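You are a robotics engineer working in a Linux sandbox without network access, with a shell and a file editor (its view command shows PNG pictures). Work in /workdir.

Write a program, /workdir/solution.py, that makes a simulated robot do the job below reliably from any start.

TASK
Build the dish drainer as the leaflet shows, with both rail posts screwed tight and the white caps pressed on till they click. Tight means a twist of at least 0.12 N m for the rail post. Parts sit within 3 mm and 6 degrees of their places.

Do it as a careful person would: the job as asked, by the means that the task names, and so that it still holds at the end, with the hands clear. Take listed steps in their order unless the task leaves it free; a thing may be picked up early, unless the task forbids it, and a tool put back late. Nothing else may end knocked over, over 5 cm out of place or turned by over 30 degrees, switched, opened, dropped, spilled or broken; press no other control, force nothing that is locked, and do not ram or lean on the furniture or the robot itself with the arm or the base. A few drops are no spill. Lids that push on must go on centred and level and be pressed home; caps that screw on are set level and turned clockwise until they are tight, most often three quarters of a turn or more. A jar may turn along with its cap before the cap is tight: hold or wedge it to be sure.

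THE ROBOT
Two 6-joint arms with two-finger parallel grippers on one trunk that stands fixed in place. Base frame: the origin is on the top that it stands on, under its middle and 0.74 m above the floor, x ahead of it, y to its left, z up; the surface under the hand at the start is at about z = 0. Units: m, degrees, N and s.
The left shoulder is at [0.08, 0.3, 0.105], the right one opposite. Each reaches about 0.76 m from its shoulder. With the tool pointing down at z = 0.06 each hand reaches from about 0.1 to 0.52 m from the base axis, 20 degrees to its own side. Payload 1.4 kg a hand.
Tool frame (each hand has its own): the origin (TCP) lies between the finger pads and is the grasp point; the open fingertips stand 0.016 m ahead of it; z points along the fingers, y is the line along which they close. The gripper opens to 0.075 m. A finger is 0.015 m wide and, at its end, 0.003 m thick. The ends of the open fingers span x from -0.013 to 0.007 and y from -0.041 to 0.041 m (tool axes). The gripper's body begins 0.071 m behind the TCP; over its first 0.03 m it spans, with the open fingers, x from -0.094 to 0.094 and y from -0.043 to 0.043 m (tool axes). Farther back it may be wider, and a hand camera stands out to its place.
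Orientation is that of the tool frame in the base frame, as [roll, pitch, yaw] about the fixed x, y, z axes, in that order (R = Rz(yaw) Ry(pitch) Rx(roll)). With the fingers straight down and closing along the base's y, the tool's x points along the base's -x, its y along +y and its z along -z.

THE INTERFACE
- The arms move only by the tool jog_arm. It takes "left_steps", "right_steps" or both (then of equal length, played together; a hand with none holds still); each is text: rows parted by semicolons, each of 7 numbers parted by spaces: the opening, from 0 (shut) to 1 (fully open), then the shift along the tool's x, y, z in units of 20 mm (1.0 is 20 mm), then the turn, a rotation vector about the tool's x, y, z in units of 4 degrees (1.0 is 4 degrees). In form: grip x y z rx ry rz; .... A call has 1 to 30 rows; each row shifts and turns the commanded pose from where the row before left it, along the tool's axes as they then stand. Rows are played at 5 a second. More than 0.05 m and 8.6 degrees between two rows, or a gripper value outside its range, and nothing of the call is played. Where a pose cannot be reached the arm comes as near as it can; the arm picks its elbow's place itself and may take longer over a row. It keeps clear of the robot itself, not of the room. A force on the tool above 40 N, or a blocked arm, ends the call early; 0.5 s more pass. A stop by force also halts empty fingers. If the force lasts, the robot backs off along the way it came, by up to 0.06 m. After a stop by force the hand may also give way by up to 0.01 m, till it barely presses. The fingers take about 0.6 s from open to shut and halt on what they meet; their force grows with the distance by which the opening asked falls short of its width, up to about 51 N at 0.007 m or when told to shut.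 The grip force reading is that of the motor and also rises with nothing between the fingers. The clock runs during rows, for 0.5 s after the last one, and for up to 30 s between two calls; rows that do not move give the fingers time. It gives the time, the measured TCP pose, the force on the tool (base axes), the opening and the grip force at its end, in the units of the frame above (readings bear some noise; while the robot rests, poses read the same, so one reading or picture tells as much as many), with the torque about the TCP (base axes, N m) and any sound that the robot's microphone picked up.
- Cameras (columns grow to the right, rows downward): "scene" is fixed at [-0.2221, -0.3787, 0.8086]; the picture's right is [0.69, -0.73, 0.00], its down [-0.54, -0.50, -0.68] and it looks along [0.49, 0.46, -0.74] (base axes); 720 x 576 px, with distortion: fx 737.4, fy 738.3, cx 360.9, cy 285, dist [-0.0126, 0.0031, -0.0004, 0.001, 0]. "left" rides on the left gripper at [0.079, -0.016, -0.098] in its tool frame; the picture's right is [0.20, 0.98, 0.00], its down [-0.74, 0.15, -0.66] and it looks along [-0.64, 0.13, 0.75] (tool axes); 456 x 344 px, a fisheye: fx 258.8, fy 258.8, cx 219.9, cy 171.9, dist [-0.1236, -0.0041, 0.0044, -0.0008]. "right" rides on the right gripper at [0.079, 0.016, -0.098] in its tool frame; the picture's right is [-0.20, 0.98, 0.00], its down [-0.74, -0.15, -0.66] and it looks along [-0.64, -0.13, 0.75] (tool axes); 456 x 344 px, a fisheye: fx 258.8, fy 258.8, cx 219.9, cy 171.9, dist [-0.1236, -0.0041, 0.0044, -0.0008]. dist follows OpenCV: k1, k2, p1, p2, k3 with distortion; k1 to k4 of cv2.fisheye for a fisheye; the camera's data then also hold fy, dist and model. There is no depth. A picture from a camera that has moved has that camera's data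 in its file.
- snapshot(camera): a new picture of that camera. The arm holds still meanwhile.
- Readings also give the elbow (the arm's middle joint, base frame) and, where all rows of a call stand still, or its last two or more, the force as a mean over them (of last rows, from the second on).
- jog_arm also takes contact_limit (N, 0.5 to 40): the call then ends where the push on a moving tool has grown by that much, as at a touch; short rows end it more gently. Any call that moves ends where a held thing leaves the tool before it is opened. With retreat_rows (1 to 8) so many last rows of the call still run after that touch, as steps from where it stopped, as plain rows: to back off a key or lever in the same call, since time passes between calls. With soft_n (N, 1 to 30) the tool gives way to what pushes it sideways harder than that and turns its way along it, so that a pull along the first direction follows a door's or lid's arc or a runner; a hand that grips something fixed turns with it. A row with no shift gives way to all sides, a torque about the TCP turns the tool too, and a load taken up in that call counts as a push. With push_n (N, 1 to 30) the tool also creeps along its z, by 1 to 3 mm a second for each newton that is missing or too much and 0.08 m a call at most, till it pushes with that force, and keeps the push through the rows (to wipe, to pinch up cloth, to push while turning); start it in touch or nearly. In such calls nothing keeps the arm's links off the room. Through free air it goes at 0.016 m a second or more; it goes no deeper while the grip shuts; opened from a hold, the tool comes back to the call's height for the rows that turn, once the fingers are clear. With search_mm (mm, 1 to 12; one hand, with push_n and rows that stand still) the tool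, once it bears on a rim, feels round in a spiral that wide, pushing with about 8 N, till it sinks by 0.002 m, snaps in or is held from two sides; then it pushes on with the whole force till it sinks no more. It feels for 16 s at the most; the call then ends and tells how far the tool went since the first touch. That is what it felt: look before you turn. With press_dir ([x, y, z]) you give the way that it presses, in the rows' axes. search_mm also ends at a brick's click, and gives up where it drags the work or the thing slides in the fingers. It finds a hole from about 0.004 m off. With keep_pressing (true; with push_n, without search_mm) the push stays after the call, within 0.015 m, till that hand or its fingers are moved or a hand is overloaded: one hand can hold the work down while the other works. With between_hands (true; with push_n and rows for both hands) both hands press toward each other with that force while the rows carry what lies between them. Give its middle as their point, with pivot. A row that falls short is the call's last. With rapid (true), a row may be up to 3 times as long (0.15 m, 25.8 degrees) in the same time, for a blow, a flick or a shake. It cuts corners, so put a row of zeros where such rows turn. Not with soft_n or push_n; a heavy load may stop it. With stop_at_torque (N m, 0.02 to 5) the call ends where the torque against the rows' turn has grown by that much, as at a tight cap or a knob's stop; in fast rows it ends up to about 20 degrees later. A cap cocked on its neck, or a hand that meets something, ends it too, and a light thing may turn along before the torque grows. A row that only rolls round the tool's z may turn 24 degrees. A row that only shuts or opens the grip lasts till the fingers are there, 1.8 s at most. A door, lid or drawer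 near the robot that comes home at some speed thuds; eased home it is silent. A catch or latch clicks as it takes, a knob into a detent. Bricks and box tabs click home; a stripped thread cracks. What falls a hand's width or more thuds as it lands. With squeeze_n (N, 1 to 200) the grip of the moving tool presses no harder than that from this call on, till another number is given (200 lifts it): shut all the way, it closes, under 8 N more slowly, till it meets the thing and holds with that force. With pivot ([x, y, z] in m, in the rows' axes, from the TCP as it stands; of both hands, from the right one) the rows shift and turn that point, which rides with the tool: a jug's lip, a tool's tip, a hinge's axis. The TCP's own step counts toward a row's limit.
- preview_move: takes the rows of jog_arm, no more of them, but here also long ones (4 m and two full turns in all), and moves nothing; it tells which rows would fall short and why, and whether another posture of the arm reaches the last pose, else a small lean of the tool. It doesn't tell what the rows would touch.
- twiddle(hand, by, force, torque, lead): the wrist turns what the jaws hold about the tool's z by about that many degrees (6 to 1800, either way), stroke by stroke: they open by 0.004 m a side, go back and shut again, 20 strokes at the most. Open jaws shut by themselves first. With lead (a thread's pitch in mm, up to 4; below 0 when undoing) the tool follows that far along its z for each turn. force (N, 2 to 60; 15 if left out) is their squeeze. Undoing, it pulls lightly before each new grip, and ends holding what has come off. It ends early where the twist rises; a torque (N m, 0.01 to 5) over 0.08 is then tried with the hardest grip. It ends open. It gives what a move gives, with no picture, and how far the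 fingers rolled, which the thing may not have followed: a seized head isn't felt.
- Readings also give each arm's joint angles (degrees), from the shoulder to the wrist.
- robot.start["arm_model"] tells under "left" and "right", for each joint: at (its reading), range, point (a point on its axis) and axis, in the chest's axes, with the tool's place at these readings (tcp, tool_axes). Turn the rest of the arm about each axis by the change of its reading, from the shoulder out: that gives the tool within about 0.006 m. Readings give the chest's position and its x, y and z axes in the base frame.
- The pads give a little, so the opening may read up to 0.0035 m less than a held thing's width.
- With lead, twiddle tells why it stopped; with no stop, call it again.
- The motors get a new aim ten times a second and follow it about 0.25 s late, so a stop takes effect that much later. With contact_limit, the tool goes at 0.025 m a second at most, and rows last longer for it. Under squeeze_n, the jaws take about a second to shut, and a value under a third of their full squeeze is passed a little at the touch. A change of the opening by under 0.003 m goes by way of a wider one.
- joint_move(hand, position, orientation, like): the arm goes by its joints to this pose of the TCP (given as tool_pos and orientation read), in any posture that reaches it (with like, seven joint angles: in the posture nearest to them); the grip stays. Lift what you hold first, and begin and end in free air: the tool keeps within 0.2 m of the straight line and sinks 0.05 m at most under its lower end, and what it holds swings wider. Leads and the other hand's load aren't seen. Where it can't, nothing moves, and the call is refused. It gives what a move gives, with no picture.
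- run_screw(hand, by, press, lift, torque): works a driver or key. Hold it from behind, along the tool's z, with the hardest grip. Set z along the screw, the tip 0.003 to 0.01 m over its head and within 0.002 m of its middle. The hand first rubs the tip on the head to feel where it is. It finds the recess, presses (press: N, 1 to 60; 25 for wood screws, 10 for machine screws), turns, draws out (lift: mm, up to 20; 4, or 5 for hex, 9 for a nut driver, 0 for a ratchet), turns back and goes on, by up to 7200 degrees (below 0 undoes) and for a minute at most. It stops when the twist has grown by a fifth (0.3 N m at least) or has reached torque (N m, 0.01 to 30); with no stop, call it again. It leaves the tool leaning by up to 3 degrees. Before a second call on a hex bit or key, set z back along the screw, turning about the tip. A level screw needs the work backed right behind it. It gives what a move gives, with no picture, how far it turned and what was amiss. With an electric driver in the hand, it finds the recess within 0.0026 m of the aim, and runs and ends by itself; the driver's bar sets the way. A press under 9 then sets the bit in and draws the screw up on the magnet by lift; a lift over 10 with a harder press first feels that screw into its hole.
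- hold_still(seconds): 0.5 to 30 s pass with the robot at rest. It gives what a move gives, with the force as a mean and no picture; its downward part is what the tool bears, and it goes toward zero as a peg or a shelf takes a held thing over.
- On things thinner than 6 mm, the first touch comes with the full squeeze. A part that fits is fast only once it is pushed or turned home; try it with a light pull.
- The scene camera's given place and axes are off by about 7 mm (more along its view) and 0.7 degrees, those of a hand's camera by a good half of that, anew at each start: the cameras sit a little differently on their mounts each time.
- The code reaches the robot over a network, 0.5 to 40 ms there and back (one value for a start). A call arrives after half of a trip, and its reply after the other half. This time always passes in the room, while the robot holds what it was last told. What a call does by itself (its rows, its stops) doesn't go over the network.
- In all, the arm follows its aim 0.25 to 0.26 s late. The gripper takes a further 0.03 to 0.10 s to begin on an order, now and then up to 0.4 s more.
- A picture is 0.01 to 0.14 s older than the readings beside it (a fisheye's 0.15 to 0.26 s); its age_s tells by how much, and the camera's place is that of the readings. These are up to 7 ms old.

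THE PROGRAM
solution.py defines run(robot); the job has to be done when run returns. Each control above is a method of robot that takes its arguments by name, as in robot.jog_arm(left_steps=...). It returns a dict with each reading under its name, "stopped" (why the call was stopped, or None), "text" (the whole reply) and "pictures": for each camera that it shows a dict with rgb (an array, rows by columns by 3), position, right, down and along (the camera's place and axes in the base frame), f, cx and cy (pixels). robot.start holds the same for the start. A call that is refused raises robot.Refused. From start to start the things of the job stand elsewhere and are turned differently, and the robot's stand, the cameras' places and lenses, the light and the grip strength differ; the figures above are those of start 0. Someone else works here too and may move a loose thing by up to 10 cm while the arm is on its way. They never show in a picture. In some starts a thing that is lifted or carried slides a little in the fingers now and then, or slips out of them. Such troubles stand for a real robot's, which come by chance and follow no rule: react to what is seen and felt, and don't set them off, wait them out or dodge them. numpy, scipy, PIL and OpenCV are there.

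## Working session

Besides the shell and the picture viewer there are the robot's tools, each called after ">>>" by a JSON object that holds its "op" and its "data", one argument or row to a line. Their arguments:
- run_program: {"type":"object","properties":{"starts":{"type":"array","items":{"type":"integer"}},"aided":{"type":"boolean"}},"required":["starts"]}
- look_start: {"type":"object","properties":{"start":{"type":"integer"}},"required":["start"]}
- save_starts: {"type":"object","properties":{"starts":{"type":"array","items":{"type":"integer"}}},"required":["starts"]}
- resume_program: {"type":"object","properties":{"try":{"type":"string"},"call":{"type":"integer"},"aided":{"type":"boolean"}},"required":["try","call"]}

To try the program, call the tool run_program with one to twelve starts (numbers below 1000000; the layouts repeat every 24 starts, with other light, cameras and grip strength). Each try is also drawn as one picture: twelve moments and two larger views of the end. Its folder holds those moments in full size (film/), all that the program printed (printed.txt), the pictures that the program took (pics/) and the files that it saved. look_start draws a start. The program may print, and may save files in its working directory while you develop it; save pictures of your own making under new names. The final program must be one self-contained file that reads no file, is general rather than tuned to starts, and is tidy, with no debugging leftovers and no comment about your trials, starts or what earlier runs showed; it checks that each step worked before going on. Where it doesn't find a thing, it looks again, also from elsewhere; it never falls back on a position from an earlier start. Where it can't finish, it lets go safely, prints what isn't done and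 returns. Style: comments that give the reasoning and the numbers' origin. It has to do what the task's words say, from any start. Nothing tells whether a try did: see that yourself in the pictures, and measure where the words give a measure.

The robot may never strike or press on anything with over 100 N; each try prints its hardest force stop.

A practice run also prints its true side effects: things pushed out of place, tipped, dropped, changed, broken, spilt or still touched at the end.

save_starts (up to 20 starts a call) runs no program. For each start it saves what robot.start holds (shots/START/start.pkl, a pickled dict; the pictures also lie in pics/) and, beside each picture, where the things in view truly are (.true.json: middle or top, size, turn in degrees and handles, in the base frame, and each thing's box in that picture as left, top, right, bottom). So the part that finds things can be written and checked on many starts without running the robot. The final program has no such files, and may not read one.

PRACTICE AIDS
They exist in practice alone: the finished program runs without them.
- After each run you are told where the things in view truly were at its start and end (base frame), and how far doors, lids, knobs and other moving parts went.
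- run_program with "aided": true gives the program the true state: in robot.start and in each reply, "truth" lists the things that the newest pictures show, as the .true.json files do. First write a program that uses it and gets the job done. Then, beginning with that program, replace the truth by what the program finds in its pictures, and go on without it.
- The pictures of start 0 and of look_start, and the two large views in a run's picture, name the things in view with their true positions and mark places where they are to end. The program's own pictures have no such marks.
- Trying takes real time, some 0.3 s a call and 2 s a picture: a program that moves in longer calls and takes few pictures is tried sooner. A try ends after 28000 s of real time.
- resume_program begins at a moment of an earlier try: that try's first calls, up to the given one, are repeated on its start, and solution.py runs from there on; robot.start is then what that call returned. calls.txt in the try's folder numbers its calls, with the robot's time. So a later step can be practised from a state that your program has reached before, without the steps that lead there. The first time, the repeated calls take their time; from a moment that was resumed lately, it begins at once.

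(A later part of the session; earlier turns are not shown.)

```bash
cd /workdir && cat src/85_fit.py
```

```text
# ---------------------------------------------------------------- fitting parts

# A leaning end catches in its hole from 0 to 10 mm short of it, and up to 2 mm beside it.
# Where it lands, try by try (mm along and across the drag):
LANDINGS = [(-5, 0), (-8, 0), (-6, 1.5), (-6, -1.5), (-2, 0), (-11, 0)]
PAD_TORQUE = 0.125          # N m; half of what turns a part between the pads
PEG_SWAY = 7.0              # mm; how far the top of a glass peg gives way in its loose hole
PUSHES = (6.0, 15.0, 22.0)  # N; most parts sink under the first, and a cap clicks at about 12 N
MAX_BEND = 10 * DEG         # the farthest that a push may take a joint's aim from the joint
SCREW_SQUEEZE = 42.0        # N; the pads slip round a post at about 0.3 N m then, which is tight and spares the thread
TIGHT = 0.14                # N m beyond the wrist's own friction; the task asks for 0.12
SEATED = 2.2 * MM           # the task allows 3 mm, and the pictures tell a height to within 1 mm


def squared(local):
    """The nearest pose, in tool axes, at which a part lies centred and flat between the pads."""
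    across = local[:3, :3] @ unit(local[1, :3] * [1, 1, 0])
    local = pose(PAD) @ nudge(np.r_[0, 0, 0, np.cross(across, EY)]) @ pose(-PAD) @ local
    return shift(y=-local[1, 3]) @ local


class Fitter:
    """The hand work: taking a part, easing it into its place, and making it fast."""

    def __init__(self, world, eyes, survey, planner):
        self.world, self.eyes, self.survey, self.planner = world, eyes, survey, planner

    def take(self, carry):
        """Grips a part; tells False, before touching it, if it has to be planned for anew."""
        part, arm, kind = carry.part, carry.arm, carry.part.kind
        planned = carry.place @ carry.hold
        grasp = inverse(part.pose) @ planned
        self.world.go(arm, arm.joints_for(shift(z=clear_above(part, planned)) @ planned), carry.opening)
        if not self.survey.sight(part, [self.eyes.look(arm)]) > STILL_THERE:
            self.survey.doubt(part)
        tool = part.pose @ grasp
        if norm((tool - planned)[:3, 3]) > 9 * MM:
            return False
        spare = apply(tool, FINGERTIPS)[:, 2].min() - part.skin[:, 2].min()
        # A low part leaves no room for an error in height, so the fingertips go on till they touch what it lies on.
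        rises = np.r_[np.arange(clear_above(part, tool), 14 * MM, -7 * MM), np.array([11, 8, 6, 5]) * MM]
        arm.settle(arm.joints_for(shift(z=rises + max(-spare, 0)) @ tool), PAD)
        arm.move(arm.joints_for(shift(z=np.linspace(4 * MM + max(-spare, 0), -(spare + 2 * MM) * (spare < 8 * MM), 4)) @ tool))
        trace('  at', apply(inverse(arm.pose), tool[:3, 3]) * 1000, 'tips', (apply(arm.pose, FINGERTIPS)[:, 2].min() - part.skin[:, 2].min()) * 1000, arm.force)
        arm.grip(0.0, squeeze_n=200)
        trace('  gripped', arm.width * 1000, arm.reply[arm.side + '_gripper_force'])
        if not arm.grips(kind):
            self.survey.doubted.append(part)
            raise Setback(f"the {kind.name} is not between the fingers")
        # The jaws centre the part and square it to their pads.
        local = inverse(arm.pose) @ tool
        local = pose(local[:3, 3] * [1, 0, 1]) @ spin(1, turn_of(local)[1]) @ inverse(carry.hold)
        part.put(arm.pose @ local, arm)
        arm.held = part
        return True

    def see_held(self, arm, view):
        """Finds how far the part has slid or turned between the pads; the farther, the clearer the picture must be.

        The camera sits to one side of the jaws, so the knowledge that they centre the part also tells its distance.
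        """
        part, kind, tool = arm.held, arm.held.kind, arm.pose
        expected, trials = tool @ squared(part.local), []
        along = expected[:3, 2 if kind.round else 0]
        frame = pose(apply(tool, PAD), np.c_[along, np.cross(tool[:3, 1], along), tool[:3, 1]])

        def moved(x):
            return frame @ nudge(x) @ inverse(frame)

        # Shifts along the part, sideways on the pads and toward one pad, then turns about these.
        spread = np.array([3 * MM, 2 * MM, 0.12 * MM, 0.1 * DEG, 0.2 * DEG, 1.5 * DEG])
        if kind is CAP:
            spread[[0, 5]] = 1.0 * MM, 0.3 * DEG    # it was gripped with the fingertips on the table, and has no lever
        slides = grid(np.linspace(-1, 1, 41) * min(kind.half.max() / 2, 25 * MM), np.arange(-8, 9, 2) * MM, [0])
        for turn in [0] if kind is CAP else np.arange(-36, 37, 1.5) * DEG:
            shifts = apply(spin(2, turn), slides)
            rarity = np.log1p((slides / spread[:3]) ** 2).sum(1) + np.log1p((turn / spread[5]) ** 2)
            outline = kind.outline(moved([0, 0, 0, 0, 0, turn]) @ expected, view.eye)
            scores = contrast(view, outline, shifts @ frame[:3, :3].T, None) - 0.5 * rarity
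            trials.append((scores.max(), np.r_[shifts[scores.argmax()], 0, 0, turn]))
        start = max(trials, key=lambda trial: trial[0])[1]
        outline = placed(inverse(moved(start)), kind.outline(moved(start) @ expected, view.eye))
        x, _, hits = fit_edges(view, lambda x: placed(moved(x), outline), np.hypot(spread, start), None, (2, 1.5), start)
        trace('  held', hits.sum() / (len(hits) + 3), (apply(moved(x) @ expected, part.kind.low * EZ) - apply(expected, part.kind.low * EZ)) @ frame[:3, :3] * 1000, x[3:] / DEG)
        part.put(moved(x) @ expected if hits.sum() > 0.4 * len(hits) + 2 else expected, arm)

    def approach(self, arm, site, way):
        """Brings the held part over its place, and looks at both. way(place, side) gives the part's pose there."""
        part = arm.held
        (cost,), (place,), (side,) = self.planner.stances(arm, part, site, inverse(part.local)[None])
        if np.isinf(cost):
            raise Setback(f"the {part.kind.name} cannot be placed as it is held")
        turn = inverse(site.pose) @ place
        self.world.go(arm, arm.joints_for(way(place, side) @ inverse(part.local)))
        view = self.eyes.look(arm)
        if site.parent and self.survey.sight(site.parent, [view]) < STILL_THERE:
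            self.survey.doubt(site.parent)
        # The dark holes behind the part's end look much like that end, so their rims are blanked out.
        for hole in sites(site.parent) if site.parent else []:
            if hole.kind not in (CAP, RAIL):
                rim = circle(hole.kind.solids[-1].half[0] + 0.4 * MM, 24, hole.kind.low + hole.depth)
                cv2.polylines(view.open, [np.round(view.project(apply(hole.pose, rim))).astype(np.int32)], True, 0, 2)
        self.see_held(arm, view)
        return site.pose @ turn, side

    def set_down(self, arm, site):
        """Lowers the held part onto the table till it rests there."""
        place = self.approach(arm, site, lambda place, _: shift(z=HOVER) @ place)[0]
        rises = np.array([11, 8, 5, 2, 0, -2, -3]) * MM
        arm.move(arm.joints_for(shift(z=rises) @ place @ inverse(arm.held.local)))

    def offer(self, arm, site, landing):
        """Starts the held part in its place; tells whether it went in.

        Holes have no lead-in and the arm is good to a millimetre or two only. So the part lands leaning, short of
        its place, is dragged till its low edge catches, and is stood up there with a little wiggle.
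        """
        part, kind = arm.held, arm.held.kind

        def axes(place, side):
            """Along the drag, across it, and up."""
            toward = drag_of(kind, place @ leaning(kind, side))
            return np.array([toward, np.cross(EZ, toward), EZ])

        def poses(place, side, rows):
            """Rows give the lower end's way along the drag and height over the rim in mm, and the share of the lean."""
            return np.array([pose([way, landing[1], height + site.depth / MM] @ axes(place, side) * MM)
                             @ place @ leaning(kind, side * share) for way, height, share in rows])

        stance = self.approach(arm, site, lambda *stance: poses(*stance, [(landing[0], HOVER / MM, 1)])[0])
        self.eyes.calibration.loosen(1.5 * MM)
        frame, end = axes(*stance), apply(part.local, kind.low * EZ)

        def path(rows):
            return arm.joints_for(poses(*stance, rows) @ inverse(part.local))

        def move(rows, forces=np.zeros(3), still=0):
            """Gives where the lower end has got to, in mm."""
            arm.move(path(rows), forces=forces @ frame, point=end, still=still)
            gap = frame @ (apply(arm.pose, end) - apply(site.pose, (kind.low + site.depth) * EZ)) / MM
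            trace('    end', gap, frame[:2] @ part.pose[:3, 2] / DEG, frame @ arm.force)
            return gap

        give, sway = frame @ arm.give(end) @ frame.T, PEG_SWAY * (kind is CAP)
        trace('  offer side', stance[1], landing, 'give', give[2] * 1000, np.diag(give)[:2] * 1000, 'lever', norm(end - PAD) * 1000, 'K', np.linalg.inv(give)[2] / 1000)
        arm.settle(path([(landing[0], z, 1) for z in (11, 8, 6, 5)]), end)
        landed = move([(landing[0], z, 1) for z in (3, 1, -0.5, -2)])
        ways = np.linspace(min(landed[0], -2), 3 + sway, 5 + int((max(-landed[0], 0) + sway) / 2))[1:]
        # The holders are so light that they slide under a newton or so.
        pull = np.clip(PAD_TORQUE / norm(end - PAD), 1.3, 2.0) if site.parent.kind is BASE else 0.7
        drag = pull * np.minimum(0.5 + 0.25 * np.arange(len(ways)), 1)
        # The wrist is soft, and the line from it to the end is stiff. That turns a push along the drag, or an aim
        # beyond where the end has caught, into a rise; the downward force has to outweigh both.
        lift = np.linalg.inv(give)[2, 0] * np.maximum(ways + 2 - sway, 0) * MM
        down = np.clip(np.maximum((drag * give[2, 0] + 3.5 * MM) / give[2, 2], 1.1 * pull + lift), 1.1 * pull, 6)
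        steer = np.clip((landing[1] - landed[1]) / max(-landed[0], 3), -0.4, 0.4)
        across = steer * drag + 0.3 * (-1) ** np.arange(len(ways))
        dragged = move([(way, landed[2] - 1, 1) for way in ways], np.c_[drag, across, -down], 1)
        if dragged[0] > 9 + 1.5 * sway and dragged[2] > landed[2] - 2:
            return False
        depth, lean = landed[2] - np.arange(3, 10), np.maximum(np.linspace(0.8, -0.4, 7), 0)
        wiggle = np.c_[[0.8, 0.8, 0.8, 0.6, 0.4, 0, 0], [0.4, -0.4] * 3 + [0]] * pull
        stood = move(np.c_[(1 + sway) * (lean > 0.1), depth, lean], np.c_[wiggle, np.full(7, -max(down[-1], 2 * pull, 2.5))])
        # Even beside its hole, the end's middle comes down by the height of its low edge.
        sunk = max(landed[2], -0.5) - stood[2] - kind.half[1] * LEANS[kind][1] / MM
        return sunk > 3.5 and (kind is CUP or norm(stood[:2]) < 14)

    def press(self, arm, site):
        """Pushes the started part home along its axis, so that the loose base is not shoved; tells whether it is in."""
        part, kind = arm.held, arm.held.kind
        point = apply(part.local, kind.low * EZ)
        start, rounds = apply(arm.pose, point), np.r_[circle(1, 3), -circle(1, 3), np.zeros((3, 3))]

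        def height():
            return (part.pose - site.pose)[2, 3]

        for count, push in enumerate(PUSHES):
            # A cap takes its swaying peg back upright. The others go straight down from where their hole has led them.
            end = apply(arm.pose, point)
            home = np.r_[site.pose[:2, 3] if kind is CAP else end[:2], end[2] - max(height(), MM)]
            ends = end + np.outer([0.4, 0.7] + [1] * 7, home - end)
            # A little sideways force that goes round, and then some rocking, frees a part that has jammed askew.
            turns = Rotation.from_rotvec(np.cross(part.pose[:3, 2], EZ) + 2 * DEG * count * rounds).as_matrix()
            push = min(push, MAX_BEND / np.abs(arm.rates(arm.q, point)[2] / STIFFNESS).max())
            forces = np.outer(np.r_[np.linspace(4, push, 4), [push] * 4, push / 2], -EZ) + rounds
            path = arm.joints_for(pose(ends, turns) @ pose(-end) @ arm.pose)
            arm.move(np.r_[path, path[-1:]], forces=np.r_[forces, [-2 * EZ]], point=point)
            trace('  pressed', push, (part.pose - site.pose)[:3, 3] * 1000, part.pose[:2, 2] / DEG, arm.force, self.clicked())
            if kind is not CAP and norm((apply(arm.pose, point) - start)[:2]) > 12 * MM + norm((start - site.pose[:3, 3])[:2]):
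                return False
            if self.clicked() if kind is CAP else abs(height()) < 2.5 * MM:
                return True
            if height() < (-9 if kind is CAP else 0) * MM:
                break
        return abs(height()) < 7 * MM and kind is not CAP

    def clicked(self):
        """Whether a click has been heard since the last part was fitted."""
        return any(arm.clicked for arm in self.world.arms)

    def start_thread(self, arm, site):
        """Turns the post a little under a push, after which it stands by itself; tells whether it does.

        The stud sinks too little to be sure of it by the height. But light pushes from side to side move one that
        stands beside its hole by 9 mm or more, and one in its hole by half of that at most.
        """
        post, turns = arm.held, spin(2, -np.arange(STROKE_STEP, FIRST_TURN + DEG, STROKE_STEP))
        place, stud = shift(z=THREAD) @ site.pose @ spin(2, yaw_of(inverse(site.pose) @ post.pose)), post.local[:3, 3]
        arm.move(arm.joints_for(place @ turns @ inverse(post.local)), forces=-PUSHES[0] * EZ, point=stud, still=1)
        trace('  started', (post.pose - site.pose)[:3, 3] * 1000, arm.force)
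        rest, reached = np.tile(arm.q, (3, 1)), []
        for push in (1.3, -1.3, 0):
            arm.move(rest, forces=push * arm.pose[:3, 1] - 0.5 * EZ, point=stud)
            reached.append(apply(post.pose, POST.low * EZ))
        trace('  wiggled', (reached[0] - reached[1]) * 1000, (post.pose - site.pose)[:3, 3] * 1000)
        return norm(reached[0] - reached[1]) < 6.5 * MM and (post.pose - site.pose)[2, 3] < THREAD + 5 * MM

    def place(self, arm, site):
        """Puts the held part in a place and lets go of it. If it will not go in, it is put down to be taken anew."""
        part = arm.held
        fasten = self.start_thread if part.kind is POST and site.final else self.press
        if not site.depth:
            self.set_down(arm, site)
        elif not (site.has(part) and fasten(arm, site)):
            if not any(self.offer(arm, site, landing) and fasten(arm, site) for landing in LANDINGS):
                self.planner.shun(arm, arm.q)
                if site.final:
                    self.put_down(arm)
                raise Setback(f"the {part.kind.name} does not go into its place")
        arm.grip(part.kind.width + PLAY)
        part.put(site.pose, site.parent)
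        arm.held = None

    def put_down(self, arm):
        part, hold = arm.held, inverse(arm.held.local)[None]
        self.place(arm, min(self.planner.relays(part), key=lambda site: self.planner.stances(arm, part, site, hold)[0][0]))

    def screw(self, post):
        """Turns the started post clockwise, stroke by stroke, till it is down and two strokes running find it tight."""
        (arm, stroke), opening = self.planner.swing(post), POST.width + PLAY
        trace('  stroke', arm.side, len(stroke), np.arcsin(norm(stroke[0][:2, 2])) / DEG)
        self.world.go(arm, arm.joints_for(post.pose @ stroke[0]), opening)
        friction, tight = 0.08, 0
        # The thread takes about four turns.
        for count in range(int(2400 * DEG / ((len(stroke) - 1) * STROKE_STEP))):
            self.eyes.calibration.loosen(1.5 * MM)
            view = self.eyes.look(arm)
            if self.survey.sight_base(view) < STILL_THERE:
                self.survey.doubt(post.parent)
            if tight >= (5 if self.height(post, [view]) > SEATED else 2):
                return
            path = arm.joints_for(post.pose @ stroke)
            arm.grip(0.0, squeeze_n=SCREW_SQUEEZE)
            if not arm.grips(POST):
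                self.survey.doubted.append(post)
                raise Setback("the post is not between the fingers")
            arm.move(path[1:], forces=-(2.0 if count else 5.0) * EZ, point=inverse(stroke[0])[:3, 3])
            tight = tight + 1 if arm.twist > friction + TIGHT else 0
            trace('  turned', arm.twist, friction, arm.force, (arm.pose - post.pose @ stroke[-1])[:3, 3] * 1000, arm.reply.get('heard'))
            arm.grip(opening)
            arm.move(path[-2::-1], still=1)
            # The way back, with open jaws, shows the wrist's own friction.
            friction = (friction + max(-arm.twist, 0.06)) / 2
        raise Setback("the post does not get tight")

    def height(self, part, views):
        """How far the worst point of a part on the base is above its place; not a number if the pictures do not show it."""
        frame = pose(part.pose[:3, 3], np.c_[EZ, EX, EY])
        spread = np.array([6 * MM, 0.3 * MM, 0.3 * MM, 0.3 * DEG, DEG, DEG])
        place, support = self.eyes.fit(part, views, (7 * MM, 0.1 * MM), spread, True, frame, 6 * MM)
        trace('  seated', support, (place - part.pose)[:3, 3] * 1000, place[:2, 2] / DEG)
        return (apply(place, part.kind.skin()) - part.skin)[:, 2].max() if support > 0.55 else np.nan

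    def confirm(self, arm, part):
        """Checks that a part sits in its place: a cap by its click, the others by two pictures, or by more."""
        if part.kind is CAP:
            if not self.clicked():
                raise Setback("the cap has not clicked")
            return
        views = [self.eyes.look(arm)]
        self.world.rise(arm)
        for look in (lambda: [self.eyes.look(arm)], lambda: self.eyes.tour(part.skin[::5], 3)):
            views += look()
            self.survey.sight(part.parent, views[-3:])
            height = self.height(part, views)
            if -2 * SEATED < height < SEATED:
                return
        part.put(shift(z=np.nan_to_num(height)) @ part.pose, part.parent)
        self.survey.doubted.append(part)
        raise Setback(f"the {part.kind.name} is not seen to sit in its place")
```

```bash
cd /workdir && cat src/70_find.py src/75_survey.py
```

```text
# ---------------------------------------------------------------- looking

LOOK_OPENING = 30 * MM
# The part of the table that the hands can work on, and the grain of maps of it.
WORK_AREA, CELL = np.array([(-0.15, 0.63), (-0.45, 0.63)]), 2.5 * MM
# How far a thing may be from where it is expected: shifts, then turns, in base axes.
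LEVEL = np.array([10 * MM, 10 * MM, 0.3 * MM, 0.2 * DEG, 0.2 * DEG, 5 * DEG])
STANDING = np.array([MM, MM, 0.3 * MM, 0.7 * DEG, 0.7 * DEG, 0.1 * DEG])
SLANTING = np.array([10 * MM, 10 * MM, 6 * MM, 8 * DEG, 8 * DEG, 8 * DEG])


class Eyes:
    """Chooses where to look from, keeps the pictures, and finds things in them."""

    def __init__(self, world, pictures):
        self.world, self.views, self.calibration = world, [], None
        self.stances, self.windows, self.grey = {}, {}, {}
        for arm in world.arms:
            q = world.random.uniform([-110, -45, 35, -10, -55, -105], [110, 60, 150, 82, 55, 105], (40000, 6)) * DEG
            q = q[(arm.frames(q)[-1] @ arm.mount)[:, 2, 2] < -0.45]
            centres, radii = arm.balls(q, LOOK_OPENING)
            self.stances[arm] = q[(world.distances(centres, world.unseen, 0.1) - radii).min(1) > CLEARANCE + 5 * MM]
            self.windows[arm] = arm.view(pictures[arm.side], LOOK_OPENING)

    def look(self, arm):
        view = arm.look()
        view.limbs = limbs(self.world.other(arm)) + limbs(arm, arm.q)[:2]
        self.views = self.views[-40:] + [view]
        return view

    def prospect(self, arm, q, points):
        """How well (0 to 1) each point shows from these joints. What stands in the way counts for a single stance."""
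        camera, window = arm.true_pose(q) @ arm.mount, self.windows[arm]
        local, eye = apply(inverse(camera), points), camera[..., :3, 3]
        # From 0.25 m straight above, a pixel is about a millimetre, which is enough for any part.
        sharpness = 0.25 ** 2 * (eye[..., 2:] - points[:, 2]) / norm(local) ** 3
        quality = np.sqrt(np.clip(sharpness, 0, 1)) * window.shows(window.lens(local))
        if q.ndim == 1:
            things = self.world.things + limbs(self.world.other(arm))
            quality *= self.world.depths(eye, unit(points - eye), things) > norm(local) - 0.025
        return quality

    def tour(self, points, count, known=(), arm=None):
        """Takes the pictures that add most to the known ones about the points, from stances unlike recent ones."""
        arms = [arm] if arm else [arm for arm in self.world.arms if not arm.held]
        need, chosen, offers = np.ones(len(points)), {arm: [] for arm in arms}, {}
        for view in known:
            need *= 1 - 0.65 * self.prospect(view.arm, view.q, points)
        for arm in arms:
            q = self.stances[arm]
            q = q[self.world.clearance(arm, q) > CLEARANCE + 5 * MM]
            offers[arm] = q, self.prospect(arm, q, points)
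        for _ in range(count):
            ranked = []
            for arm, (q, quality) in offers.items():
                earlier = np.array([PARKED] + chosen[arm] + [view.q for view in self.views[-20:] if view.arm is arm])
                novelty = np.minimum(sweep(q[:, None], earlier).min(1) / 0.18, 1)
                for k in np.argsort(-novelty * (quality @ need))[:12]:
                    shown = self.prospect(arm, q[k], points)
                    ranked.append((novelty[k] * shown @ need, arm, q[k], shown))
            _, arm, q, shown = max(ranked, key=lambda offer: offer[0])
            chosen[arm].append(q)
            need *= 1 - 0.65 * shown
        views = []
        for arm, stances in sorted(chosen.items(), key=lambda each: -sweep(each[0].q, PARKED)):
            while stances:
                self.world.go(arm, stances.pop(sweep(np.array(stances), arm.q).argmin()), LOOK_OPENING)
                views.append(self.look(arm))
        return views

    def calibrate(self, views):
        """Learns the arms' errors and the base's place from those pictures that show its pattern of holes."""
        sightings = [(view, *match_holes(view)) for view in views]
        sightings = sorted([(view, inverse(view.pose) @ T, T, count) for view, T, count in sightings if count >= 7],
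                           key=lambda sighting: -sighting[3])

        def agreeing(place):
            return [s for s in sightings if norm(apply(s[2], HOLES) - apply(place, HOLES)).max() < 0.08]

        if not sightings:
            return 0
        sightings = max((agreeing(s[2]) for s in sightings), key=len)
        if self.calibration is None:
            self.calibration = Calibration(self.world.arms, sightings[0][2])
        for view, relative, _, _ in sightings:
            self.calibration.update(view, *fit_board(view, view.pose @ relative)[:2])
        for view in self.views:
            view.pose = view.arm.true_pose(view.q) @ view.arm.mount
        return len(sightings)

    def balance(self):
        """Takes each camera's colour of the grey table, which fills most of the space near the robot."""
        points = grid(np.arange(0, 0.25, 0.01), np.arange(-0.2, 0.2, 0.01), [0.0])
        for arm in self.world.arms:
            spots = [(view, view.project(points)) for view in self.views if view.arm is arm]
            self.grey[arm] = np.median(np.concatenate([sample(v.smooth, at)[v.shows(at)] for v, at in spots]), 0)

    def likeness(self, view, colour):
        """How much each pixel has a colour, from 0 to 1.

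        Logarithms of ratios to the table's grey do not change with the light: red over blue is about 0.5 on
        both woods, 0.13 on paper and 0.05 on the caps; green over red is 0.2 on the holders.
        """
        red, green, blue = cv2.split(np.log((view.smooth + 4) / (self.grey[view.arm] + 4)).astype(np.float32))
        patch = np.ones((5, 5))
        if colour in ("wood", "dark wood"):
            return ramp(red - blue, 0.12, 0.45)
        if colour == "green":
            return ramp(green - red, 0.03, 0.16) * ramp(green - blue, 0.02, 0.08)
        if colour == "white":
            return ramp(blue, -0.4, 0.8)
        if colour == "steel":
            return ramp(green - cv2.erode(green, patch), 0.1, 0.5) * ramp(green, -0.9, -0.4) * ramp(red - blue, 0.35, 0.2)
        busy = ramp(cv2.morphologyEx(green, cv2.MORPH_GRADIENT, patch), 0.12, 0.25)
        other = np.maximum(busy, ramp(green, -0.8, -1.1)) * ramp(np.abs(red - green), 0.15, 0.08)
        return cv2.morphologyEx(other, cv2.MORPH_CLOSE, np.ones((13, 13)))

    def in_sight(self, view, points, ignore=(), swell=1.5 * MM):
        things = [thing for thing in self.world.things if thing is not self.world.table and thing not in ignore]
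        depths = self.world.depths(view.eye, unit(points - view.eye), things + view.limbs, swell)
        return view.shows(view.project(points)) & (depths > norm(points - view.eye))

    def top_view(self, views, colour, z):
        """A map of the work area at height z: how much the pictures agree on the colour there."""
        xs, ys = [np.arange(low, high, 4 * CELL) + 1.5 * CELL for low, high in WORK_AREA]
        points, total, weights = grid(xs, ys, [z]), 0, 0.05

        def fine(values):
            return cv2.resize(values.reshape(len(xs), len(ys), -1).astype(np.float32), None, fx=4, fy=4)

        for view in views:
            rays, pixels = points - view.eye, view.project(points)
            weight = np.clip(0.25 ** 2 * -rays[:, 2] / norm(rays) ** 3, 0, 1) * view.shows(pixels)
            weight[weight > 0] *= self.in_sight(view, points[weight > 0], swell=4 * MM)
            total = total + fine(weight) * cv2.remap(self.likeness(view, colour), fine(pixels), None, cv2.INTER_LINEAR)
            weights = weights + fine(weight)
        return total / weights

    def guesses(self, kind, rest, views, count):
        """The likeliest poses of a thing that rests so: its cross-section is slid and turned over the top view."""
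        middle = apply(rest, kind.middle)[2]
        picture = self.top_view(views, kind.colour, middle + 0.97 * kind.half[2] * abs(rest[2, 2]) * kind.round)
        cells = int(norm(kind.half) / CELL) + 5
        section = grid(*[np.arange(-cells, cells + 1) * CELL] * 2, [middle])
        yaws = np.arange(0, 1 if kind.round and abs(rest[2, 2]) > 0.9 else 180, 4) * DEG
        scores = []
        for yaw in yaws:
            distance = kind.solids[0].distance(apply(inverse(spin(2, yaw) @ rest), section)).reshape(2 * cells + 1, -1)
            if kind is CUP:
                distance = np.abs(distance + MM) - 3 * MM
            inside, band = distance < 0, (distance > 2 * MM) & (distance < 10 * MM)
            kernel = inside / inside.sum() - band / band.sum()
            scores.append(cv2.filter2D(picture, -1, kernel, borderType=cv2.BORDER_REPLICATE))
        best, turns, found = np.max(scores, 0), np.argmax(scores, 0), []
        for _ in range(count):
            i, j = np.unravel_index(best.argmax(), best.shape)
            found.append((best[i, j], flat_pose(*(WORK_AREA[:, 0] + np.array([i, j]) * CELL), yaws[turns[i, j]]) @ rest))
            cv2.circle(best, (int(j), int(i)), int(max(kind.half.max(), 0.018) / CELL), -1.0, -1)
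        return found

    def fit(self, thing, views, search, spread=LEVEL, plain=False, frame=None, ahead=0.0):
        """The thing's pose by its outline in these pictures, and the share of the outline in sight that edges confirm.

        It is searched so far along x and y round its expected place, or round a point ahead of that along x.
        A frame gives other axes, and another pivot, for the search and the spread. With plain, edges of any colour count.
        Out of sight, the share is not a number.
        """
        T, kind, jobs = thing.pose, thing.kind, []
        for view in views:
            # Colour is no help with steel, nor with wood in front of the wooden base.
            backed = np.isfinite(self.world.depths(view.eye, unit(thing.middle - view.eye), self.world.of(BASE)))
            colourless = plain or kind is CUP or (kind is not BASE and "wood" in kind.colour and backed)
            outline = kind.outline(T, view.eye, colourless)
            usable = self.in_sight(view, outline[0], [thing])
            if usable.mean() > 0.2:
                jobs.append((view, [part[usable] for part in outline], None if colourless else self.likeness(view, kind.colour)))
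        if not jobs:
            return T, np.nan
        if frame is None:
            frame = pose(T[:3, 3] if abs(T[2, 2]) > 0.8 else thing.middle)
        search = np.broadcast_to(search, 2)
        pitch = max(1.2 * MM, np.sqrt(search.prod()) / 18)
        steps = grid(*[np.linspace(-1, 1, 2 * max(int(far / pitch), 1) + 1) for far in search])
        shifts = steps * search + [ahead, 0]
        scores = sum(contrast(view, outline, shifts @ frame[:3, :2].T, likeness) for view, outline, likeness in jobs)
        start = np.r_[shifts[(scores - 0.15 * np.abs(scores) * norm(shifts / search)).argmax()], np.zeros(4)]

        def moved(x):
            return frame @ nudge(x) @ inverse(frame)

        # Each picture's own pose is good to a millimetre or two, which limits its say among several. A single
        # picture is the hand's own, and then the thing is wanted where that hand will find it.
        doubt = np.array([1.2 * MM] * 3 + [0.4 * DEG] * 3)
        loose = norm(np.c_[spread, doubt, start / 3])
        weights, total, confirmed = np.diag(np.hypot(spread, start / 3) ** -2), 0, 0
        for view, outline, likeness in jobs:
            x, information, hits = fit_edges(view, lambda y: placed(moved(y), outline), loose, likeness, start=start)
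            weight = np.linalg.solve(np.eye(6) + information * doubt ** 2, information) * (hits.sum() / (len(hits) + 3)) ** 2
            weights, total, confirmed = weights + weight, total + weight @ x, confirmed + hits.sum()
        if len(jobs) > 1:
            x = np.linalg.solve(weights, total)
        return moved(x) @ T, confirmed / (3 + sum(len(job[1][0]) for job in jobs))


# ---------------------------------------------------------------- taking stock

# The share of a thing's outline that has to show for it to count as still there, and as newly found.
STILL_THERE, FOUND = 0.45, 0.65
STOCK = {LONG_HOLDER: 1, SHORT_HOLDER: 1, RAIL: 1, CUP: 1, CAP: 3, POST: 2, GLASS_PEG: 3, PLATE_PEG: 10}


class Survey:
    """Finds the things of the job and keeps track of them."""

    def __init__(self, world, eyes):
        self.world, self.eyes, self.base = world, eyes, None
        self.cells = grid(*[np.arange(low + 0.06, high, 0.04) for low, high in WORK_AREA], [0.0])
        self.cells[::2, 2] = CUP.high
        self.doubted, self.vouched = [], []

    def first_look(self):
        world, eyes = self.world, self.eyes
        for arm in world.arms:
            arm.move(np.linspace(arm.q, PARKED, 11)[1:])
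        if not any(eyes.calibrate(eyes.tour(self.cells, count)) for count in (10, 6)):
            raise Setback("the base is nowhere to be seen")
        self.base = self.base or world.add(Thing(BASE, eyes.calibration.board))
        for arm in world.arms:
            if not any(eyes.calibrate(eyes.tour(apply(self.base.pose, HOLES), 4, arm=arm)) > 1 for _ in range(2)):
                raise Setback(f"the {arm.side} camera does not make out the base")
        self.base.put(eyes.calibration.board)
        eyes.balance()
        views = eyes.views
        if not world.of(LEAFLET):
            self.find_leaflet(views)
        if not self.take_stock(views):
            views = eyes.tour(self.cells, 12)
            self.take_stock(views)
        self.find_clutter(views)
        # A wall runs along the table's left side, beyond the left arm's plate and beyond all that is on the table.
        edge = max(thing.skin[:, 1].max() for thing in world.things if thing.kind.colour)
        world.unseen = [wall(max(0.44, edge + 0.02))]
        return True

    def find_leaflet(self, views):
        """The leaflet stands somewhere close behind the base, as a tent."""
        x, y = self.base.pose[:2, 3]
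        leaflet = self.world.add(Thing(LEAFLET, shift(x + 0.14, y) @ spin(1, LEAFLET_LEAN)))
        for search in (0.1, 0.01):
            place, support = self.eyes.fit(leaflet, views, search)
            leaflet.put(place)
        trace('leaflet', place[:3, 3], yaw_of(place) / DEG, support)
        self.world.add(obstacle(place @ shift(z=LEAFLET.high) @ spin(1, -2 * LEAFLET_LEAN), -297, -8, 2, 410))

    def find_clutter(self, views):
        """Whatever else stands on the table becomes an obstacle: blobs that no picture sees the bare table through."""
        solid = self.eyes.top_view(views, "anything", 0.05) > 0.7
        depth = distance_transform_edt(np.pad(solid, 1))[1:-1, 1:-1] * CELL
        known = [thing for thing in self.world.things if thing is not self.world.table]
        while depth.max() > 12 * MM:
            i, j = np.unravel_index(depth.argmax(), depth.shape)
            place, radius = shift(*(WORK_AREA[:, 0] + np.array([i, j]) * CELL)), min(depth[i, j], 0.04)
            cv2.circle(depth, (int(j), int(i)), int(1.7 * radius / CELL), 0.0, -1)
            if self.world.distances(place[:3, 3] + np.outer([0.01, 0.1], EZ), known, 0.05).min() > 0.04:
                self.world.add(obstacle(place, 0, 100, 2 * radius / MM + 6))

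    def take_stock(self, views):
        """Enters what the pictures show of the job's things; tells whether all of them are known then."""
        world = self.world
        for kind, count in STOCK.items():
            while len(world.of(kind)) < count:
                thing = self.find(kind, views, fallen=kind in (POST, GLASS_PEG, PLATE_PEG))
                if not thing:
                    break
                world.add(thing)
                if kind in SLOTS:
                    self.fill(thing, views)
        return all(len(world.of(kind)) >= count for kind, count in STOCK.items())

    def fill(self, holder, views):
        """Enters the parts that show in a holder, trying it both ways round."""
        world, trials = self.world, []
        for place in holder.pose @ spin(2, np.array([0, np.pi])):
            holder.put(place)
            parts = [Thing(site.kind, site.pose, holder) for site in sites(holder)]
            world.things += parts
            holder.put(self.eyes.fit(holder, views, 4 * MM)[0])
            trials.append((np.nan_to_num([self.eyes.fit(part, views, 2 * MM)[1] for part in parts]), parts, holder.pose))
            del world.things[-len(parts):]
            trace('  holder', holder.pose[:2, 3] * 1000, yaw_of(holder.pose) / DEG, trials[-1][0])
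        supports, parts, place = max(trials, key=lambda trial: trial[0].sum())
        holder.put(place)
        world.things += [part for part, support in zip(parts, supports) if support > 0.3]

    def find(self, kind, views, fallen):
        """A thing of this kind that the pictures show and the world does not yet hold, or None.

        A fallen part may have dropped into a hole, or lie any way up: on the table, on the base, or across its edge.
        """
        world, eyes = self.world, self.eyes
        # The pegs in a holder hide much of its outline.
        best, levels = (0.3 if kind in SLOTS else FOUND, None), [(0, LEVEL), (BOARD[2], LEVEL), (BOARD[2] / 2, SLANTING)]
        for site in [site for stand in world.of(BASE, *SLOTS) for site in sites(stand) if fallen and site.kind is kind]:
            if not any(site.has(part) for part in world.of(kind)):
                support = eyes.fit(site, views, 2 * MM)[1]
                if support > best[0]:
                    trace('  in hole', kind.name, support, site.middle * 1000)
                    best = support, Thing(kind, site.pose, site.parent)
        for (z, spread), rest in product(levels, kind.rests()) if fallen else [(levels[0], pose())]:
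            for score, guess in eyes.guesses(kind, shift(z=z) @ rest, views, 1 if kind in SLOTS else 3 if fallen else 6):
                if score < 0.14:
                    break
                middle = pose(apply(guess, kind.middle))
                for turn in (0, np.pi)[:1 + (abs(rest[2, 2]) < 0.5)]:
                    thing = Thing(kind, middle @ spin(2, turn) @ inverse(middle) @ guess)
                    for search in (8 * MM if kind.round else 20 * MM, 2 * MM):
                        place, support = eyes.fit(thing, views, search, spread)
                        thing.put(place)
                    support -= 0.05 * (spread is SLANTING)
                    if support > best[0]:
                        trace('  guess', kind.name, score, support, thing.middle * 1000, place[:3, 2])
                        best = support, thing
                if best[1] and best[0] + score > 1.1:
                    break
        return best[1]

    def sight_base(self, view):
        """Takes the base's place anew from a close picture, since work on it pushes it about."""
        world, eyes, base = self.world, self.eyes, self.base
        standing = [thing for thing in world.things if thing.parent is base]
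        empty = np.flatnonzero(world.distances(apply(base.pose, HOLES), standing, FAR) > 5 * MM)
        fits = [fit_board(view, base.pose, empty, lambda points: eyes.in_sight(view, points, [base]), reaches)
                for reaches in ((4, 2.5, 1.5), (12, 8, 4, 2.5, 1.5))]
        place, information, hits = max(fits, key=lambda fit: fit[2].sum())
        if hits.sum() < max(10, 0.6 * len(hits)):
            trace('  base unseen', hits.sum(), len(hits))
            return 0 if len(hits) > 30 else np.nan
        eyes.calibration.update(view, place, information)
        trace('  base', hits.sum(), len(hits), eyes.calibration.surprise, (eyes.calibration.board - base.pose)[:2, 3] * 1000, yaw_of(inverse(base.pose) @ eyes.calibration.board) / DEG)
        base.put(eyes.calibration.board)
        return hits.mean()

    def sight(self, thing, views):
        """Takes a thing's place anew if it is about where it was; gives the share of its outline that shows there."""
        eyes, kind, holder = self.eyes, thing.kind, thing.parent
        if thing is self.base:
            return np.fmax.reduce([self.sight_base(view) for view in views])
        if holder:
            self.sight(holder, views)
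        if kind in SLOTS:
            thing.put(flat_pose(*thing.pose[:2, 3], yaw_of(thing.pose)))
        expected = thing.pose
        if not kind.round:
            # The sides of a long thing look the same when it has been pushed along them.
            place, support = eyes.fit(thing, views, (kind.half[0], 10 * MM), frame=expected)
        elif holder:
            # The holes are wider than the pegs, which may stand upright in them or lean by about 8 degrees.
            fits, upright = [eyes.fit(thing, views, 4 * MM, STANDING)], flat_pose(*expected[:2, 3], yaw_of(expected), expected[2, 3])
            for lean in np.r_[[np.zeros(3)], circle(4 * DEG, 6), circle(8 * DEG, 12)] if fits[0][1] < 0.85 else []:
                thing.put(upright @ nudge(np.r_[0, 0, 0, lean]), holder)
                fits.append(eyes.fit(thing, views, 2 * MM, STANDING))
            place, support = max(fits, key=lambda fit: np.nan_to_num(fit[1]) + 0.12 * (fit is fits[0]))
        else:
            place, support = eyes.fit(thing, views, 10 * MM)
        trace('  sight', kind.name, support, apply(place, kind.middle) * 1000, (place - expected)[:2, 3] * 1000, place[:2, 2] / DEG)
        thing.put(place if support > STILL_THERE else expected, holder)
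        return support

    def review(self):
        """Checks from above that the loose things are still where they were, as someone else works here too."""
        loose = [thing for thing in self.world.things if thing.kind.colour and not thing.parent and thing.kind is not LEAFLET]
        views = self.eyes.tour(np.array([thing.middle for thing in loose]), 3)
        self.doubted += [thing for thing in loose if self.sight(thing, views) < STILL_THERE]
        self.resolve()
        return True

    def doubt(self, thing):
        """Breaks off a step because a close picture does not show a thing, unless others have just shown it there."""
        if thing not in self.vouched:
            self.doubted.append(thing)
            raise Setback(f"the {thing.kind.name} does not show where it was")

    def resolve(self):
        while self.doubted:
            self.locate(self.doubted[-1])
            self.doubted.pop()

    def tours(self, near):
        """Ever more pictures of the table, first close round a point and then of all of it."""
        views = []
        for radius, count in ((0.17, 4), (0.3, 5), (2, 10)):
            away = norm((self.cells - near)[:, :2])
            views = views + self.eyes.tour(self.cells[away < away.min() + radius], count, views)
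            yield views

    def locate(self, thing):
        """Looks for a thing that may have been moved, or for a lost one, which is not in the world."""
        world, kind = self.world, thing.kind
        known, riders = thing in world.things, [each for each in world.things if each.parent is thing]
        trace('locate', kind.name, thing.middle * 1000)
        for count, views in enumerate(self.tours(thing.middle)):
            if thing.parent and self.sight(thing.parent, views) < STILL_THERE:
                return self.locate(thing.parent)
            if known and self.sight(thing, views) > (STILL_THERE + FOUND) / 2:
                return self.vouched.append(thing)
            with world.without(thing, *riders):
                found = self.find(kind, views, fallen=kind in GRIPS and (count > 0 or not known))
            if found:
                place = found.pose
                if not kind.round and place[:3, 0] @ thing.pose[:3, 0] < 0:
                    place = place @ spin(2, np.pi)
                if thing is self.base:
                    self.eyes.calibration.replace(place)
                thing.put(place, found.parent)
                return None if known else world.things.append(thing)
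        print(f"No {kind.name} is to be seen.")
        if known and kind in GRIPS:
            world.things.remove(thing)
```

```bash
cd /workdir && cat dev/k2.py dev/smoke.py dev/mock.py dev/pl.py dev/bel.py dev/rep.py; cat /tmp/a.py
```

```text
# whole job, but go on after failures
TRIES = 8
def main(robot):
    job = G['j'] = resumed(robot.r, *FROM) if FROM else Job(robot)
    if not FROM: job.persist(job.survey.first_look)
    goals, bad = sites(job.survey.base), 0
    for count, goal in enumerate(goals):
        if any(p.fitted and goal.has(p) for p in job.world.of(goal.kind)): continue
        checkpoint(job)
        if count and (goal.kind is not goals[count - 1].kind or goal.kind in (POST, CAP)): job.persist(job.survey.review)
        if not job.persist(job.advance, goal):
            trace('GAVE UP', goal.kind.name); job.persist(job.withdraw); bad += 1
            if bad > 1: break
    job.persist(job.withdraw); trace('END missing', bad, max(a.reply['clock'] for a in job.world.arms))
# whole job on the mock with stubbed vision; argv: start, failure rate
exec(open('/workdir/dev/off.py').read());exec(open('/workdir/dev/mw.py').read())
import io,contextlib
s,rate=int(sys.argv[1]),float(sys.argv[2]);R=np.random.default_rng(s);bad=lambda k=1:R.random()<rate*k
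Mock.preview_move=lambda s,**k:dict(text='')
_jm=Mock.joint_move;Mock.joint_move=lambda s,like=None,**k:_jm(s,**k)
w,base=mock_world(s);robot=w.arms[0].robot;_W=World;World=lambda r:w;un=w.unseen;w.unseen=_W(robot).unseen;Arm.find_mount=lambda *a:1;job=Job(robot);World=_W;w.unseen=un
job.survey.base=base;job.eyes.calibration=Calibration(w.arms,base.pose);job.eyes.grey={a:np.ones(3)*100 for a in w.arms}
_fit=Eyes.fit
def fit(s,t,*a,**k):
    if R.random()<.1: _fit(s,t,*a,**k)
    return t.pose,(0.2 if bad() else .9)
Eyes.fit=fit
_sh=Fitter.see_held
def sh(s,arm,v):
    l=arm.held.local
    if R.random()<.3: _sh(s,arm,v)
    arm.held.local=l
Fitter.see_held=sh;Survey.sight_base=lambda s,v:0 if bad(.3) else 1
Arm.grips=lambda s,k:not bad(.3)
_f=Survey.find
def find(s,kind,views,*a,**k):
    if R.random()<.3: _f(s,kind,views,*a,**k)
    return Thing(kind,flat_pose(*R.uniform([.15,-.2,0],[.22,.2,3]))@kind.rests()[0]) if kind in GRIPS else None
Survey.find=find
for n in('offer','press','start_thread'):
    def mk(f): return lambda *a:(f(*a),not bad(2))[1]
    setattr(Fitter,n,mk(getattr(Fitter,n)))
Fitter.clicked=lambda s:not bad()
_n=Arm.note
def note(s,r): r=_n(s,r);s.twist=.3*(R.random()<.6);return r
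Arm.note=note
o=io.StringIO();t=time.time()
try:
    with contextlib.redirect_stdout(o): m=job.build();job.persist(job.withdraw)
finally:
    open(f'/tmp/smoke{s}.txt','w').write(o.getvalue())
import collections;print(m,robot.st['clock'],len(robot.log),time.time()-t,collections.Counter(l for l in o.getvalue().split('\n') if l.startswith('Setb')))
class Mock:
    """Ideal kinematic robot (pictures are the start's)."""
    class Refused(Exception): pass
    def __init__(s,n):
        s.start=pickle.load(open(f'/workdir/shots/{n}/start.pkl','rb'));s.st={k:v for k,v in s.start.items() if k!='pictures'};s.st.update(stopped=None,text='');s.log=[0]
        s.T={h:pose(s.st[h+'_tool_pos'],Rotation.from_euler('xyz',s.st[h+'_orientation'],degrees=True).as_matrix()) for h in('left','right')}
        s.arm={h:Arm(s,h) for h in s.T};s.q={h:a.q.copy() for h,a in s.arm.items()}
    def rep(s,dt):
        s.st['clock']+=dt;s.log.append(0)
        for h in s.T:
            T=s.arm[h].frames(s.q[h])[-1]
            s.st[h+'_tool_pos']=T[:3,3].tolist();s.st[h+'_orientation']=Rotation.from_matrix(T[:3,:3]).as_euler('xyz',degrees=True).tolist()
        return dict(s.st)
    def pull(s,h): a=s.arm[h].solve(s.T[h]);s.q[h]=np.clip(s.q[h],a-FRICTION,a+FRICTION)
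    def jog_arm(s,**kw):
        for h in s.T:
            if h+'_steps' in kw:
                rows=kw[h+'_steps'].split(';')
                for row in rows:
                    v=np.array(row.split(),float);s.T[h]=s.T[h]@nudge(np.r_[v[1:4]*.02,v[4:]*4*DEG]);s.st[h+'_gripper_width']=v[0]*.075;s.pull(h)
        return s.rep(.5+.2*len(rows))
    def joint_move(s,hand,position,orientation):
        s.T[hand]=pose(position,Rotation.from_euler('xyz',orientation,degrees=True).as_matrix());s.pull(hand);return s.rep(1)
    def snapshot(s,camera): s.rep(0);s.snaps=getattr(s,'snaps',0)+1;return dict(pictures=s.start['pictures'])
exec(open('/workdir/dev/off.py').read());exec(open('/workdir/dev/bel.py').read())
def show_plan(job,kind):
    w=job.world;g=[s for s in sites(job.survey.base) if s.kind is kind and not any(p.fitted and s.has(p) for p in w.of(kind))][0];t=time.time()
    try: c=job.planner.choose([p for p in w.of(kind) if not p.fitted],g)
    except Setback as e: print(e);return
    print(c.arm.side,'pitch',np.arctan2(c.hold[0,2],-c.hold[2,2])/DEG,apply(c.hold,PAD)*1000,'cost',job.planner.cost,'slant',None if c.place is None else (c.place@c.hold)[2,1],c.site is g,c.site.middle*1000,time.time()-t);return c
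# exec after off.py: job at the believed state after a call
_C={}
def beliefs(run):
    if run not in _C: _C.clear();log=load_log(rundir(run));_C[run]=log,pickle.load(open(f'/tmp/rep/{run}.pkl','rb')),Job(Logged(None,log[:1]))
    return _C[run]
def at(run,i):
    log,B,job=beliefs(run);b=B[i];w=job.world
    for a,x,g in zip(w.arms,b['arms'],b['grey']): a.__dict__.update(x);a.held=None;a.anchored=True;job.eyes.grey[a]=g
    def K(k):
        if isinstance(k,str): return globals()[k]
        ss=[Solid(0,1,1) for _ in k];[s.__dict__.update(x) for s,x in zip(ss,k)];return Kind('obstacle',None,*ss)
    w.things=[Thing(K(t[0]),t[1]) for t in b['things']];w.table=w.things[0];w.unseen=[wall(b['unseen'][0])] if len(b['unseen'])==1 else World(job.robot).unseen
    for th,t in zip(w.things,b['things']):
        th.fitted=t[2];p=t[3]
        if isinstance(p,str): p=w.arms[p=='right'];p.held=th
        elif p is not None: p=w.things[p]
        th.put(t[1],p)
    job.survey.base=w.of(BASE)[0];job.eyes.calibration=c=Calibration(w.arms,job.survey.base.pose);job.planner.shunned=[]
    k=max(j for j in B if j<=i and B[j]['cal']);c.state,c.doubt=[x.copy() for x in B[k]['cal']];job.site=b['site']
    return job
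def view_at(run,i,state=None):
    job=at(run,i if state is None else state);log=beliefs(run)[0];n,kw,r=log[i];arm=job.world.arms[kw['camera']=='right']
    arm.q,arm.width=[beliefs(run)[1][i]['arms'][arm.side=='right'][k] for k in('q','width')]
    v=arm.view(unpack(r)['pictures'][arm.side],arm.width);v.limbs=limbs(job.world.other(arm))+limbs(arm,arm.q)[:2];v.call=i;return job,v
def overlay(run,i,sc=3,box=None,gamma=.8):
    job,v=view_at(run,i);w=job.world;base=job.survey.base
    sets=[np.concatenate([v.project(apply(base.pose,hole_outline(h,INSERT_RADIUS if k>12 else HOLE_RADIUS,16)[0])) for k,h in enumerate(HOLES)]+[v.project(apply(base.pose,top_outline(BOARD,.01)[0]))])]
    o=[v.project(t.kind.outline(t.pose,v.eye)[0]) for t in w.things if t.kind in GRIPS or t.kind in SLOTS]
    return show(v,sets+[np.concatenate(o)],sc,box,gamma,text=f'{run[4:]} {i}')
def true_of(run,i,name,near):
    ts=[t for t in beliefs(run)[0][i][2].get('truth',[]) if name in t['name']]
    return min(ts,key=lambda t:norm(np.array(t['centre'])-near)) if ts else None
# python3 dev/rep.py RUN... : replays with the run's own solution.py; dumps the believed world before every call to /tmp/rep/RUN.pkl  (entry i = belief after digesting call i)
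import sys,os,io,contextlib
os.makedirs('/tmp/rep',exist_ok=True)
for run_ in sys.argv[1:]:
    run_=os.path.basename(run_.rstrip('/'))
    g={'__name__':'x'};exec(open(f'/workdir/runs/{run_}/solution.py').read(),g);np=g['np']
    log=g['load_log']('/workdir/runs/'+run_);B={};L=g['Logged'];add=L.add;cur={};F=g['Fitter'];pl=F.place
    names={id(v):k for k,v in g.items() if isinstance(v,g['Kind'])}
    def place(s,arm,site,*a): cur['site']=site;return pl(s,arm,site,*a)
    F.place=place
    def add2(s,e):
        j=g['G'].get('j')
        if j and j.survey.base:
            w=j.world
            B[len(s.log)-1]=dict(things=[(names.get(id(t.kind)) or [x.__dict__ for x in t.kind.solids],t.pose,t.fitted,w.things.index(t.parent) if t.parent in w.things else getattr(t.parent,'side',None)) for t in w.things],unseen=[t.pose[1,3]-0.5 for t in w.unseen],
                arms=[dict(q=a.q,error=a.error.copy(),mount=a.mount,width=a.width,opening=a.opening,aim=a.aim,strain=a.strain) for a in w.arms],site=cur['site'].pose if cur else None,grey=[j.eyes.grey.get(a) for a in w.arms],cal=(j.eyes.calibration.state.copy(),j.eyes.calibration.doubt.astype('f8')) if log[len(s.log)-1][0]=='snapshot' else None)
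        add(s,e)
    L.add=add2
    with contextlib.redirect_stdout(io.StringIO()):
        try: g['main'](L(None,log))
        except g['End']: pass
        except AssertionError as e: print('diverged',e,file=sys.stderr)
    g['pickle'].dump(B,open(f'/tmp/rep/{run_}.pkl','wb'));print(run_,len(B),len(log))
exec(open('/workdir/dev/off.py').read());exec(open('/workdir/dev/bel.py').read())
def show_plan(job,kind):
    w=job.world;g=[s for s in sites(job.survey.base) if s.kind is kind and not any(p.fitted and s.has(p) for p in w.of(kind))][0];t=time.time()
    try: c=job.planner.choose([p for p in w.of(kind) if not p.fitted],g)
    except Setback as e: print(e);return
    print(c.arm.side,'pitch',np.arctan2(c.hold[0,2],-c.hold[2,2])/DEG,apply(c.hold,PAD)*1000,'cost',job.planner.cost,'slant',None if c.place is None else (c.place@c.hold)[2,1],c.site is g,c.site.middle*1000,time.time()-t);return c
if __name__=='__main__':
  show_plan(at('026_start17',275),RAIL);show_plan(at('026_start17',253),RAIL);show_plan(at('026_start5',821),CAP)
  for call in (260,261):
    job=at('026_start17',261);w=job.world;arm=w.arms[0];c=show_plan(job,RAIL);arm.q=beliefs('026_start17')[1][call]['arms'][0]['q']
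    pl=job.planner.stances(arm,c.part,c.site,inverse(c.part.local)[None])[1][0];goal=arm.joints_for(shift(z=.034)@pl@inverse(c.part.local))
    p,g=w.shaft(arm,arm.q);print(arm.q/DEG,g*1000);arm.q=p[-1]
    for k in range(4):
        t=time.time()
        try: q,g=w.route(arm,w.shaft(arm,goal)[0][-1]);print('route',len(q),g.min(),time.time()-t)
        except Setback as e: print(e,time.time()-t)
```

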